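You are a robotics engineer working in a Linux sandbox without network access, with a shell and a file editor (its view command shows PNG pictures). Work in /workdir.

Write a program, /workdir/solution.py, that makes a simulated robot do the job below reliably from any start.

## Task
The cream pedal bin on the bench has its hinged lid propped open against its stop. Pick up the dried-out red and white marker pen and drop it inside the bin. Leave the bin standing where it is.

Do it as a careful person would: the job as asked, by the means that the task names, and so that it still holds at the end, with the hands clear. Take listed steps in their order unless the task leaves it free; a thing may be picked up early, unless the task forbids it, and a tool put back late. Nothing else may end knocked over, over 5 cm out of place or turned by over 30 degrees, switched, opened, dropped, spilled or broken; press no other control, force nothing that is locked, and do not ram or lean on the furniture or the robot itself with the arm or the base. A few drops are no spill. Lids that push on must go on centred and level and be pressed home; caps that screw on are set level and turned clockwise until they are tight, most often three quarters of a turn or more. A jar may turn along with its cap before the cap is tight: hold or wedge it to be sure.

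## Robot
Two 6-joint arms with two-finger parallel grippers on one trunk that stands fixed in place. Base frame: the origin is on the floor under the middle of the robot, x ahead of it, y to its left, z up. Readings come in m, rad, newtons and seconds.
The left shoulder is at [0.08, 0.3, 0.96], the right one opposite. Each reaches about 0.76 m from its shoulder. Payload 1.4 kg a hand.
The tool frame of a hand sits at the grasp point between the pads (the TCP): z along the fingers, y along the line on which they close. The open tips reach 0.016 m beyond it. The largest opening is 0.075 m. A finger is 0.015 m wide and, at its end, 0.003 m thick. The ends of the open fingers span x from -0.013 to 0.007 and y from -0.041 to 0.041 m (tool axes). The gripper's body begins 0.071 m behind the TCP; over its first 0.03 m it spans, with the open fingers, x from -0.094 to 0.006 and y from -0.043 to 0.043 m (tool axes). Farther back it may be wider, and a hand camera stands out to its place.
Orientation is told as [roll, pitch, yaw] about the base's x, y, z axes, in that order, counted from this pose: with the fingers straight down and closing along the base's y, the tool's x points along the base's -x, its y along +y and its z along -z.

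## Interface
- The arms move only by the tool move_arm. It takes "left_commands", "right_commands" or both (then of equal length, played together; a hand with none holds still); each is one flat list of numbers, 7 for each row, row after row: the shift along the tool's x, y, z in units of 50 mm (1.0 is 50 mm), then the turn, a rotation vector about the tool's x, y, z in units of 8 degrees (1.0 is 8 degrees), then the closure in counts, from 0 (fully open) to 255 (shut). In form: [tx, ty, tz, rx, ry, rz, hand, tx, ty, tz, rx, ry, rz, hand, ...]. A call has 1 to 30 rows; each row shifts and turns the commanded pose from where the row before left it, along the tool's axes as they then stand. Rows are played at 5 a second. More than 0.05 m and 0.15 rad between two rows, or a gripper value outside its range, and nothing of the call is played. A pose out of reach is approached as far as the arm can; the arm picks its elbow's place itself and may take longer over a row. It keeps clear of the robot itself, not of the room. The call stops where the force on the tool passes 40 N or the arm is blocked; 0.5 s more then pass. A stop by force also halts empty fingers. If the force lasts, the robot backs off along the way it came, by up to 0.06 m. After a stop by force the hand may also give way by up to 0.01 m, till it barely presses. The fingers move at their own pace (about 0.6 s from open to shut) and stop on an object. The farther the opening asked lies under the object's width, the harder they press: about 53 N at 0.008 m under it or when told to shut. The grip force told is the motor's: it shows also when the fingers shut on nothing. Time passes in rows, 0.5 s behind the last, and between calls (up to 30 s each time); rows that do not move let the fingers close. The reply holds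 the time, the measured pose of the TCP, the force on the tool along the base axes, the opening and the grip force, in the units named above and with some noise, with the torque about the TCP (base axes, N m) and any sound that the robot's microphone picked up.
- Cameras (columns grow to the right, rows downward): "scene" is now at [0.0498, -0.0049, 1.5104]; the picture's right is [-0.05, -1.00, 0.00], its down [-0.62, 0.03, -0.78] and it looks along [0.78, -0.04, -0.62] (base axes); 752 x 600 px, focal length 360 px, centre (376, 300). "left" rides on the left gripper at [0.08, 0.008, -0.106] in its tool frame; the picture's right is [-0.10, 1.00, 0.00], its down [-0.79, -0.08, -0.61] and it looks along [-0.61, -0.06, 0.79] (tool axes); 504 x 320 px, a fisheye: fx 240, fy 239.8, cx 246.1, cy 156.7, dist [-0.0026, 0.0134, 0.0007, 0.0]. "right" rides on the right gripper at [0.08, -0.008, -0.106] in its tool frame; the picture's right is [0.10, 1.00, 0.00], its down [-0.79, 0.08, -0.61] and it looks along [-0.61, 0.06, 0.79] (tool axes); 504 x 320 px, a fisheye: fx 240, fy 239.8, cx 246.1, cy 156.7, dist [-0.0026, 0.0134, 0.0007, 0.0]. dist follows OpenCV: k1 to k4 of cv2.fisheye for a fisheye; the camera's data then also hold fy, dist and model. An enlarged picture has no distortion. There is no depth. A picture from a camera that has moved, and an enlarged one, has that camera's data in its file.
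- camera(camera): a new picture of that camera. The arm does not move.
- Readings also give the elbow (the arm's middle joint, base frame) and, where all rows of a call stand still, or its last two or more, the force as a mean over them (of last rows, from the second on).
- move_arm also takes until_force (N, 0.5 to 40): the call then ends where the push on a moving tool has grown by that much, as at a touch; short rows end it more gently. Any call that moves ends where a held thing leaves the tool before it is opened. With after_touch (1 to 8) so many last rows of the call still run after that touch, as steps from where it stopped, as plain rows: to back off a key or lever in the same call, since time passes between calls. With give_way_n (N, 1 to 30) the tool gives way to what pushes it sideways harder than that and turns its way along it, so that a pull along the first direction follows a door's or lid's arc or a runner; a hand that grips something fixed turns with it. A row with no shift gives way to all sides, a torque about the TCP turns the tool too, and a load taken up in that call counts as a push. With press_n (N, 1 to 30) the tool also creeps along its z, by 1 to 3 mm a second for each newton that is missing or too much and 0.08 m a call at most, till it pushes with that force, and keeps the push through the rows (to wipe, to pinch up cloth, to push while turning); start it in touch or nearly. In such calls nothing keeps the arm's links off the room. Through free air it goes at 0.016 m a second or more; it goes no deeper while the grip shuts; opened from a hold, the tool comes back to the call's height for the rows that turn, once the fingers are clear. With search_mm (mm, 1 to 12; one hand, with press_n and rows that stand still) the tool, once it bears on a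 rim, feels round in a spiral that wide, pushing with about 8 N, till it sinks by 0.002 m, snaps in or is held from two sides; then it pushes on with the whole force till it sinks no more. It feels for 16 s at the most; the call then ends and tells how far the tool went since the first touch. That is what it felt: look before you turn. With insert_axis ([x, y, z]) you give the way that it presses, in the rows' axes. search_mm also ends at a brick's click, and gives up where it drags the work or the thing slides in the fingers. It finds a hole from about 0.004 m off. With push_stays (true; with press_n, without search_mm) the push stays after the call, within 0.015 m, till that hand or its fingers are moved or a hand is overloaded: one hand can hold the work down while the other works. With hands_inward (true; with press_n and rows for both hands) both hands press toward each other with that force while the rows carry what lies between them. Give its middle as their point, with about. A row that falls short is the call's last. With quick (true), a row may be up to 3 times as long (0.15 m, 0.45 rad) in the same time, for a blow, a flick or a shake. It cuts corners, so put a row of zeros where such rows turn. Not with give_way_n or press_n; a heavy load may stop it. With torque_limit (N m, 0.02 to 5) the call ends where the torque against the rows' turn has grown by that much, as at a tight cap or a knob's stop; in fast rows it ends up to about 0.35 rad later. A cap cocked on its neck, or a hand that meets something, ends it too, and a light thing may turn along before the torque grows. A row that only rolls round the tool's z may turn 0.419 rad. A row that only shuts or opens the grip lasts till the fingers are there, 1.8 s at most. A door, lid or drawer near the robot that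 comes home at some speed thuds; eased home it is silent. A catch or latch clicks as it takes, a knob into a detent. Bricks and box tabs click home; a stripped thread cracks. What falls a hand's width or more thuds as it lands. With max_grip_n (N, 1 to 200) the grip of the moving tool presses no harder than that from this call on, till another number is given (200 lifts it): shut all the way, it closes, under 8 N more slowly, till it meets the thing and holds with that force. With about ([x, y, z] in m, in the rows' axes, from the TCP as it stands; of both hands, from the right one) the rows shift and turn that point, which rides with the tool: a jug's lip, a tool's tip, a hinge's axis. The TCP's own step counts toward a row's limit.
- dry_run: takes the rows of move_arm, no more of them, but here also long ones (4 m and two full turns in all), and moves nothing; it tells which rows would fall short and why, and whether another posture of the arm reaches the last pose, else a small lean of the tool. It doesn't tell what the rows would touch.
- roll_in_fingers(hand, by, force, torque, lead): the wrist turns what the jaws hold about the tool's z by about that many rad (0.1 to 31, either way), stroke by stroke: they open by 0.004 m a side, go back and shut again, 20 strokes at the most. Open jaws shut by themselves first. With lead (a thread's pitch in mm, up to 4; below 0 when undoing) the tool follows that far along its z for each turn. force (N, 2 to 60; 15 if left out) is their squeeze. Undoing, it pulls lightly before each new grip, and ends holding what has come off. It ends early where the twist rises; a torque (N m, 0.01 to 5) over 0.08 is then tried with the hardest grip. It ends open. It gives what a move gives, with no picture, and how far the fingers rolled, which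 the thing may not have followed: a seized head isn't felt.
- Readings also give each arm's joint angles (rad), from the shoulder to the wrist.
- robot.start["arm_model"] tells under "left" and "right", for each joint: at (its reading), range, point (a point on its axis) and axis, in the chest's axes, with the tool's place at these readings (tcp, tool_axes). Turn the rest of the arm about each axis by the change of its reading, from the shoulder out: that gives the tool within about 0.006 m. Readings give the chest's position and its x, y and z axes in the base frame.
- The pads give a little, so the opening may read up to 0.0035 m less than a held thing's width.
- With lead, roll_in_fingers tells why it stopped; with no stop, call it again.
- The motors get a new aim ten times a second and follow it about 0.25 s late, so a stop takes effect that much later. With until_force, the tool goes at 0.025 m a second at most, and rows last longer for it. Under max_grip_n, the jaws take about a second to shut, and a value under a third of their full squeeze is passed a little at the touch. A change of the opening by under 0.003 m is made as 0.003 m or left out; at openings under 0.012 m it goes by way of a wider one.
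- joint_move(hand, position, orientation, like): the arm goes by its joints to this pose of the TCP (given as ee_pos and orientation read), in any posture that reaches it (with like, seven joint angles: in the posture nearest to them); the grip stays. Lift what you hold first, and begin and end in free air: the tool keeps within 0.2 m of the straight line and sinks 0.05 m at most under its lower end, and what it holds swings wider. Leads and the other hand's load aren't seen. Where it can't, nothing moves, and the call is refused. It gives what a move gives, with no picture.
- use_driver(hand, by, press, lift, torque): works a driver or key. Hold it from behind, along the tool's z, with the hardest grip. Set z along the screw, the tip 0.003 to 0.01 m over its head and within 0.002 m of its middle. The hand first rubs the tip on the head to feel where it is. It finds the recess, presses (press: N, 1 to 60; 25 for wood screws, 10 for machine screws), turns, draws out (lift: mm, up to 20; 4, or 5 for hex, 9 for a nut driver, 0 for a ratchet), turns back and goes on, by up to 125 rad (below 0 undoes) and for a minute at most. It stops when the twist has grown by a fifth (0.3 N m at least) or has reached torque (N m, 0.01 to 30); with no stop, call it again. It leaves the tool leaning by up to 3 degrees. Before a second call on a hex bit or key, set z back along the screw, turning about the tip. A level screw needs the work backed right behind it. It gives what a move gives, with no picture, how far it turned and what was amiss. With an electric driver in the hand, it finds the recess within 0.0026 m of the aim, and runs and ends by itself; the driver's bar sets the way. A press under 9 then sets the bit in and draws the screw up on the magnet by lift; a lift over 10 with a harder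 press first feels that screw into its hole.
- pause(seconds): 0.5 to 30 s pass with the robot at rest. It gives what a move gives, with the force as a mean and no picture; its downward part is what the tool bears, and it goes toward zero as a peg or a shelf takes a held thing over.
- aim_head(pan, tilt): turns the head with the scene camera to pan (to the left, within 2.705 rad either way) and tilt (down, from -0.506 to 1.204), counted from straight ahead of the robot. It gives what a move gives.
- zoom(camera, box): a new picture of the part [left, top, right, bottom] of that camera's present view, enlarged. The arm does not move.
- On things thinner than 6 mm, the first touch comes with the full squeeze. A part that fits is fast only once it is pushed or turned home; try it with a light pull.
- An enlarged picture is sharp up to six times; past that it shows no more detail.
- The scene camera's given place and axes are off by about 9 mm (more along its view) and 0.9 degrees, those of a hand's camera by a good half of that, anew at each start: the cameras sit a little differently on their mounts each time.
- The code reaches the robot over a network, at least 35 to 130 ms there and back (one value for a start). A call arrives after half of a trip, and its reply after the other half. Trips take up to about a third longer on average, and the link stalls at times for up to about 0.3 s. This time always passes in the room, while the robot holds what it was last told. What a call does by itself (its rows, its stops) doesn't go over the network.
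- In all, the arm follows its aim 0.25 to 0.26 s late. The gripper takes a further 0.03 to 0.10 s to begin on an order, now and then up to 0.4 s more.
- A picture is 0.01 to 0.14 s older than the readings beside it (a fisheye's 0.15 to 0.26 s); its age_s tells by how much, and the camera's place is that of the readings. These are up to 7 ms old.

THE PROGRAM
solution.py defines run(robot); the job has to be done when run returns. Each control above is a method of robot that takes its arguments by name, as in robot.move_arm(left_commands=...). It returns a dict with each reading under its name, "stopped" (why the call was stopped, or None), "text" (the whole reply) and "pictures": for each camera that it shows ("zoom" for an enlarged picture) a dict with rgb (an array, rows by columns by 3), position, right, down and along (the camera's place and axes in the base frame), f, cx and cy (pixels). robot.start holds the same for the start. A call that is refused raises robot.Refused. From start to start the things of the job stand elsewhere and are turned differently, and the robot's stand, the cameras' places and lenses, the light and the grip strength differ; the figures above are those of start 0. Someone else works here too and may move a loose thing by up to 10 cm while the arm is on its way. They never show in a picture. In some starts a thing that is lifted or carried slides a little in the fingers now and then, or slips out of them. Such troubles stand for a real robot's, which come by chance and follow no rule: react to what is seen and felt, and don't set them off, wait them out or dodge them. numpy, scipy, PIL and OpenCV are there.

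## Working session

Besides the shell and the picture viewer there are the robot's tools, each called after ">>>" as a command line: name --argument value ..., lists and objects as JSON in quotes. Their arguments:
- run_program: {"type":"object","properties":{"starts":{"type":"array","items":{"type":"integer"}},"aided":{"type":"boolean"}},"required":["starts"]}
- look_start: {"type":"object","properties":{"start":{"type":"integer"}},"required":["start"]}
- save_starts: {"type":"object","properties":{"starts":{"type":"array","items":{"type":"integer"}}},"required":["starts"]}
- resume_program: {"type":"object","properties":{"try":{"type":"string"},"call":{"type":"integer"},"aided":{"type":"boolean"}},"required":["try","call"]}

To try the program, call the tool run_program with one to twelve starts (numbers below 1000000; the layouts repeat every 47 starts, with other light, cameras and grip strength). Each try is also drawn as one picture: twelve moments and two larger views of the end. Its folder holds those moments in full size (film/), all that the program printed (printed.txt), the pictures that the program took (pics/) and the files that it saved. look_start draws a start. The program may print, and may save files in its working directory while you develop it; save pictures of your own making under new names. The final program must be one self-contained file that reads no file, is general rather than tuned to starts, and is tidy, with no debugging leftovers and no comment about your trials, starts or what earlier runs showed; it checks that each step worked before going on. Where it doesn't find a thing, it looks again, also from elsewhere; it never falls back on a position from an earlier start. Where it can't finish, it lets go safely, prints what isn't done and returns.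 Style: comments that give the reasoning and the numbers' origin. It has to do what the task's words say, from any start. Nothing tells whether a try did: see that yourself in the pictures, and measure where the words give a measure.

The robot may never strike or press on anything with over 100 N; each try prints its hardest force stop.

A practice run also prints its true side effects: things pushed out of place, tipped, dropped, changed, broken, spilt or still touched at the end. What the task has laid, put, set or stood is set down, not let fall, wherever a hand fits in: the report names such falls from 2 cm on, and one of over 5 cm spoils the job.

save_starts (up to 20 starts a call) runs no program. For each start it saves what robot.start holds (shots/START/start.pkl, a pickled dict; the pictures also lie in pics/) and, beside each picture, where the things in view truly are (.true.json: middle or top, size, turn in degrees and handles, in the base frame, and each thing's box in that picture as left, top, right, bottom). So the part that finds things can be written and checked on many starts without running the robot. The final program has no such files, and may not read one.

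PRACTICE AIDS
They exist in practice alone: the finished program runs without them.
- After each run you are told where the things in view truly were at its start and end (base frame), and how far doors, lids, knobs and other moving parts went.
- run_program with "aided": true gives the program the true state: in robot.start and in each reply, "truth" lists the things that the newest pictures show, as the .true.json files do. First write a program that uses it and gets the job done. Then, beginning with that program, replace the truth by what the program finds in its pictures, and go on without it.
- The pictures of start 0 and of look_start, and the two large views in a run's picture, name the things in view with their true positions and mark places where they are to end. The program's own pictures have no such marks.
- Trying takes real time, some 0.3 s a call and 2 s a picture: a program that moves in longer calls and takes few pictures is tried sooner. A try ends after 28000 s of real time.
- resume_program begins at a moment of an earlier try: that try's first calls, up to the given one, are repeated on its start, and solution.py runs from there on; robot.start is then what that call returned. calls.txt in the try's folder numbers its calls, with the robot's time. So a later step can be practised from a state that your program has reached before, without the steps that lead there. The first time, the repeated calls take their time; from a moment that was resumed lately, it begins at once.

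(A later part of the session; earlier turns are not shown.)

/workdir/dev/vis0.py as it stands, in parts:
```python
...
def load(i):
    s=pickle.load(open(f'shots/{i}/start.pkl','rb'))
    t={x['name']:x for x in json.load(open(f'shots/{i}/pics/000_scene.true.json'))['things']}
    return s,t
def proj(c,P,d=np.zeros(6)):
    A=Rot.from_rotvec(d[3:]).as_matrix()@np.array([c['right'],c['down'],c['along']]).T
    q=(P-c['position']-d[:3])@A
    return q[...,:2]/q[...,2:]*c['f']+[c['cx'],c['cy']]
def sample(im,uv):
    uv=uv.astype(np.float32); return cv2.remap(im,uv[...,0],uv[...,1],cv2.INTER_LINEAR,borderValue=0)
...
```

```bash
cd /workdir; echo $PYTHONPATH; time python3 dev/vis1.py
```

```text
[  1.0556  -3.2778 -11.6278   2.7892] [13.0617  8.6878  9.6716  6.8901] [26.     25.     40.6659 22.8686]
[0.1229 1.2033 0.1225 0.8957] [0.0064 0.0046 0.0084 0.0074 0.0068 0.0042] [ 0.0027 -0.0012  0.001  -0.001   0.0008 -0.0001]
0 1.00 0.60 [ 14. -10.] [-9.619  2.682] [-0.     -0.     -7.2023] [-0.04  0.18 -0.  ] [49, 49] 85
1 1.00 0.60 [-19.   2.] [-4.1547  6.9579] [-0.      0.     19.3323] [ 0.6   0.42 -0.  ] [49, 48] 89
2 1.00 0.63 [  9. -15.] [-8.1419 -2.0037] [ 0.     -0.     -2.0996] [ 0.72  0.45 -0.  ] [49, 49] 87
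3 1.00 0.63 [ 9. -5.] [-9.4739  2.9345] [-0.     -0.     -1.9682] [-0.76  0.33  0.  ] [49, 49] 86
4 1.00 0.55 [ -1. -25.] [-12.1912  -7.2415] [ 0.     -0.     -4.5145] [ 0.97 -0.17  0.  ] [49, 44] 82
5 1.00 0.52 [4. 0.] [11.9208 -5.7886] [ 0.   -0.   12.72] [-0.33  0.43 -0.  ] [49, 49] 86
6 1.00 0.60 [ -1. -10.] [-6.1765 -4.1582] [-0.     -0.     -0.3304] [-0.17  0.07  0.  ] [48, 49] 87
7 1.00 0.63 [19. -5.] [-2.8594  3.3229] [ 0.     -0.     -7.0122] [-0.09  0.93 -0.  ] [47, 48] 85
8 1.00 0.49 [-25.   3.] [-16.6511   1.7279] [0.     0.     6.2342] [ 0.18 -0.23 -0.  ] [48, 46] 83
9 1.00 0.54 [-21. -10.] [-18.0181  -7.7684] [ 0.     -0.     -1.1967] [ 0.02 -0.42 -0.  ] [49, 48] 86
10 1.00 0.60 [-1.  5.] [2.8333 8.3445] [-0.     -0.      7.0806] [-0.31  0.06  0.  ] [47, 48] 84
11 1.00 0.53 [ -3. -15.] [-1.2104 -6.9392] [ 0.     -0.      5.2731] [ 0.32 -0.09  0.  ] [49, 49] 84
12 1.00 0.55 [ -1. -15.] [-6.0966 -6.5127] [ 0.     -0.     -0.1304] [ 0.17  0.08 -0.  ] [49, 49] 86
13 0.96 0.52 [-21.  10.] [16.9375 -2.9082] [ 0.      0.     18.4573] [-0.84 -0.51 -0.  ] [46, 48] 82
14 1.00 0.47 [-6. 10.] [-3.7448  1.972 ] [0.     0.     0.2721] [-0.68 -0.31 -0.  ] [47, 47] 82
15 1.00 0.68 [14.  5.] [-1.5433 11.945 ] [ 0.     -0.     -5.4225] [-0.01  0.28 -0.  ] [48, 47] 85
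16 1.00 0.57 [-11.   0.] [-8.6558  1.908 ] [-0.     -0.      3.3088] [-0.19  0.09  0.  ] [49, 49] 85
17 1.00 0.68 [14. -5.] [ 7.4739 -0.4842] [-0.     -0.     -0.3637] [-0.29  0.    0.  ] [48, 46] 83
18 1.00 0.53 [14.  0.] [-0.0541  8.3539] [ 0.     -0.     -4.6212] [ 0.3  -0.02  0.  ] [49, 49] 85
19 1.00 0.60 [19.  5.] [-9.1517 17.8789] [  0.      -0.     -15.4694] [-0.7  -0.03 -0.  ] [47, 49] 85
20 1.00 0.48 [ 4. -5.] [ -0.0909 -10.1414] [ 0.     -0.     -2.4388] [ 0.26 -0.45 -0.  ] [45, 47] 81
21 1.00 0.58 [ 19. -10.] [-0.1514  6.5568] [-0.     -0.     -5.2499] [ 0.45  0.17 -0.  ] [48, 49] 86
22 1.00 0.48 [-6. -5.] [-25.9256  -6.2566] [  0.      -0.     -11.1875] [-0.01 -0.3   0.  ] [48, 48] 83
23 1.00 0.61 [ 15. -21.] [-14.4549  -2.2623] [  0.      -0.     -14.3497] [ 0.2   0.19 -0.  ] [48, 49] 87
24 1.00 0.53 [-26.   5.] [-3.2898  3.0049] [ 0.      0.     15.1987] [-0.03 -0.15  0.  ] [49, 49] 86
25 1.00 0.57 [ 0. 12.] [ 2.5626 12.9029] [0.    0.    2.531] [-0.58 -0.09 -0.  ] [49, 48] 86
26 1.00 0.58 [ -3. -10.] [-6.6887 -1.4638] [ 0.     -0.      0.0934] [-0.04  0.02  0.  ] [47, 49] 85
27 1.00 0.61 [22. -9.] [-8.6508  0.6474] [-0.     -0.     -8.3887] [0.   1.22 0.  ] [49, 49] 88
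28 1.00 0.58 [-11.   0.] [-6.3255  5.3096] [ 0.     -0.      5.3496] [ 0.14 -0.05  0.  ] [48, 49] 85
29 1.00 0.51 [4. 5.] [13.2527  3.7177] [-0.     -0.     10.3196] [0.05 0.15 0.  ] [49, 49] 86
30 1.00 0.67 [-6.  0.] [-2.1202  3.8057] [-0.     -0.      5.6416] [-0.03  0.05 -0.  ] [49, 49] 87
31 1.00 0.51 [9. 5.] [-6.9168 15.2931] [-0.     -0.      1.1157] [-0.84  0.81  0.  ] [48, 49] 85
32 1.00 0.51 [19. -5.] [-1.6092  1.9918] [ 0.     -0.     -7.5454] [ 0.07  0.07 -0.  ] [49, 48] 85
33 1.00 0.55 [ -1. -10.] [-2.5835 -7.222 ] [ 0.     -0.      9.2372] [-0.45  0.99 -0.  ] [44, 44] 77
34 1.00 0.53 [-6.  0.] [-3.1152  2.1953] [-0.    -0.     5.358] [ 0.43  0.15 -0.  ] [49, 49] 87
35 1.00 0.48 [-1.  5.] [6.2927 1.266 ] [ 0.     -0.      8.0886] [-0.12 -0.17  0.  ] [47, 47] 82
[ 1.0556 -3.2778 -3.8442  1.488 ] [13.0617  8.6878  8.4687  6.6579] [26.     25.     25.9256 17.8789]
real	0m10.496s
user	0m12.567s
sys	0m0.279s
```

```bash
cd /workdir; cat > dev/t4.py <<'E'
from vis0 import *
ims=[]
for i in range(36):
    s,t=load(i); c=s['pictures']['scene']; m=t['marker pen']; a=np.radians(m['yaw'])+np.pi/2*0
    u=np.array([np.cos(a),np.sin(a),0]); v=np.array([-u[1],u[0],0])
    P=np.array(m['centre'])+np.linspace(-0.1,0.1,250)[None,:,None]*u+np.linspace(-0.04,0.04,100)[:,None,None]*v
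    im=sample(c['rgb'],proj(c,P)); ims.append(im[:,:,::-1])
    b=np.median(im.reshape(-1,3),0); n=im/b; red=n[...,0]/(n[...,1]+0.02); k=red>0.8*np.percentile(red,98)
    print(i,b,np.median(n[k],0).round(2),np.percentile(n[...,1],96).round(2))
cv2.imwrite('dev/o.png',np.vstack([np.hstack(ims[k:k+6]) for k in range(0,36,6)]))
E
python3 dev/t4.py
```

```text
0 [176. 172. 170.] [0.88 0.28 0.28] 1.31
1 [179. 177. 169.] [0.83 0.24 0.23] 1.33
2 [222. 196. 172.] [0.84 0.26 0.23] 1.3
3 [210. 174. 154.] [0.83 0.25 0.23] 1.29
4 [224. 217. 208.] [0.93 0.35 0.35] 1.16
5 [203. 201. 196.] [0.89 0.29 0.29] 1.19
6 [178. 173. 171.] [0.92 0.28 0.28] 1.26
7 [209. 194. 181.] [0.89 0.27 0.25] 1.3
8 [230. 216. 193.] [0.85 0.42 0.41] 1.16
9 [176. 168. 159.] [0.85 0.28 0.28] 1.26
10 [184. 172. 157.] [0.98 0.35 0.32] 1.25
11 [233. 217. 198.] [0.87 0.31 0.3 ] 1.17
12 [183. 186. 186.] [0.83 0.27 0.28] 1.3
13 [210. 206. 196.] [0.9  0.3  0.29] 1.2
14 [170. 163. 164.] [0.92 0.28 0.27] 1.28
15 [201. 204. 212.] [0.85 0.27 0.28] 1.21
16 [153. 150. 154.] [0.92 0.27 0.27] 1.35
17 [184. 161. 147.] [0.91 0.37 0.36] 1.39
18 [201. 187. 170.] [0.94 0.3  0.28] 1.25
19 [179. 174. 172.] [0.92 0.29 0.28] 1.25
20 [167. 166. 159.] [0.88 0.33 0.33] 1.31
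21 [191. 187. 188.] [0.88 0.28 0.29] 1.24
22 [168. 171. 168.] [0.88 0.26 0.26] 1.31
23 [164. 163. 159.] [0.79 0.24 0.23] 1.36
24 [163. 163. 159.] [0.9  0.28 0.27] 1.27
25 [185. 173. 158.] [0.76 0.27 0.25] 1.39
26 [170. 174. 175.] [0.9  0.28 0.28] 1.25
27 [187. 181. 171.] [0.88 0.27 0.26] 1.3
28 [204. 192. 173.] [0.87 0.28 0.27] 1.22
29 [190. 189. 184.] [0.86 0.28 0.28] 1.28
30 [153. 149. 152.] [0.94 0.28 0.28] 1.32
31 [217. 209. 198.] [0.86 0.29 0.28] 1.19
32 [207. 206. 200.] [0.86 0.33 0.32] 1.14
33 [208. 205. 202.] [0.87 0.28 0.28] 1.22
34 [189. 199. 202.] [1.   0.31 0.31] 1.25
35 [192. 193. 198.] [0.88 0.43 0.44] 1.2
```

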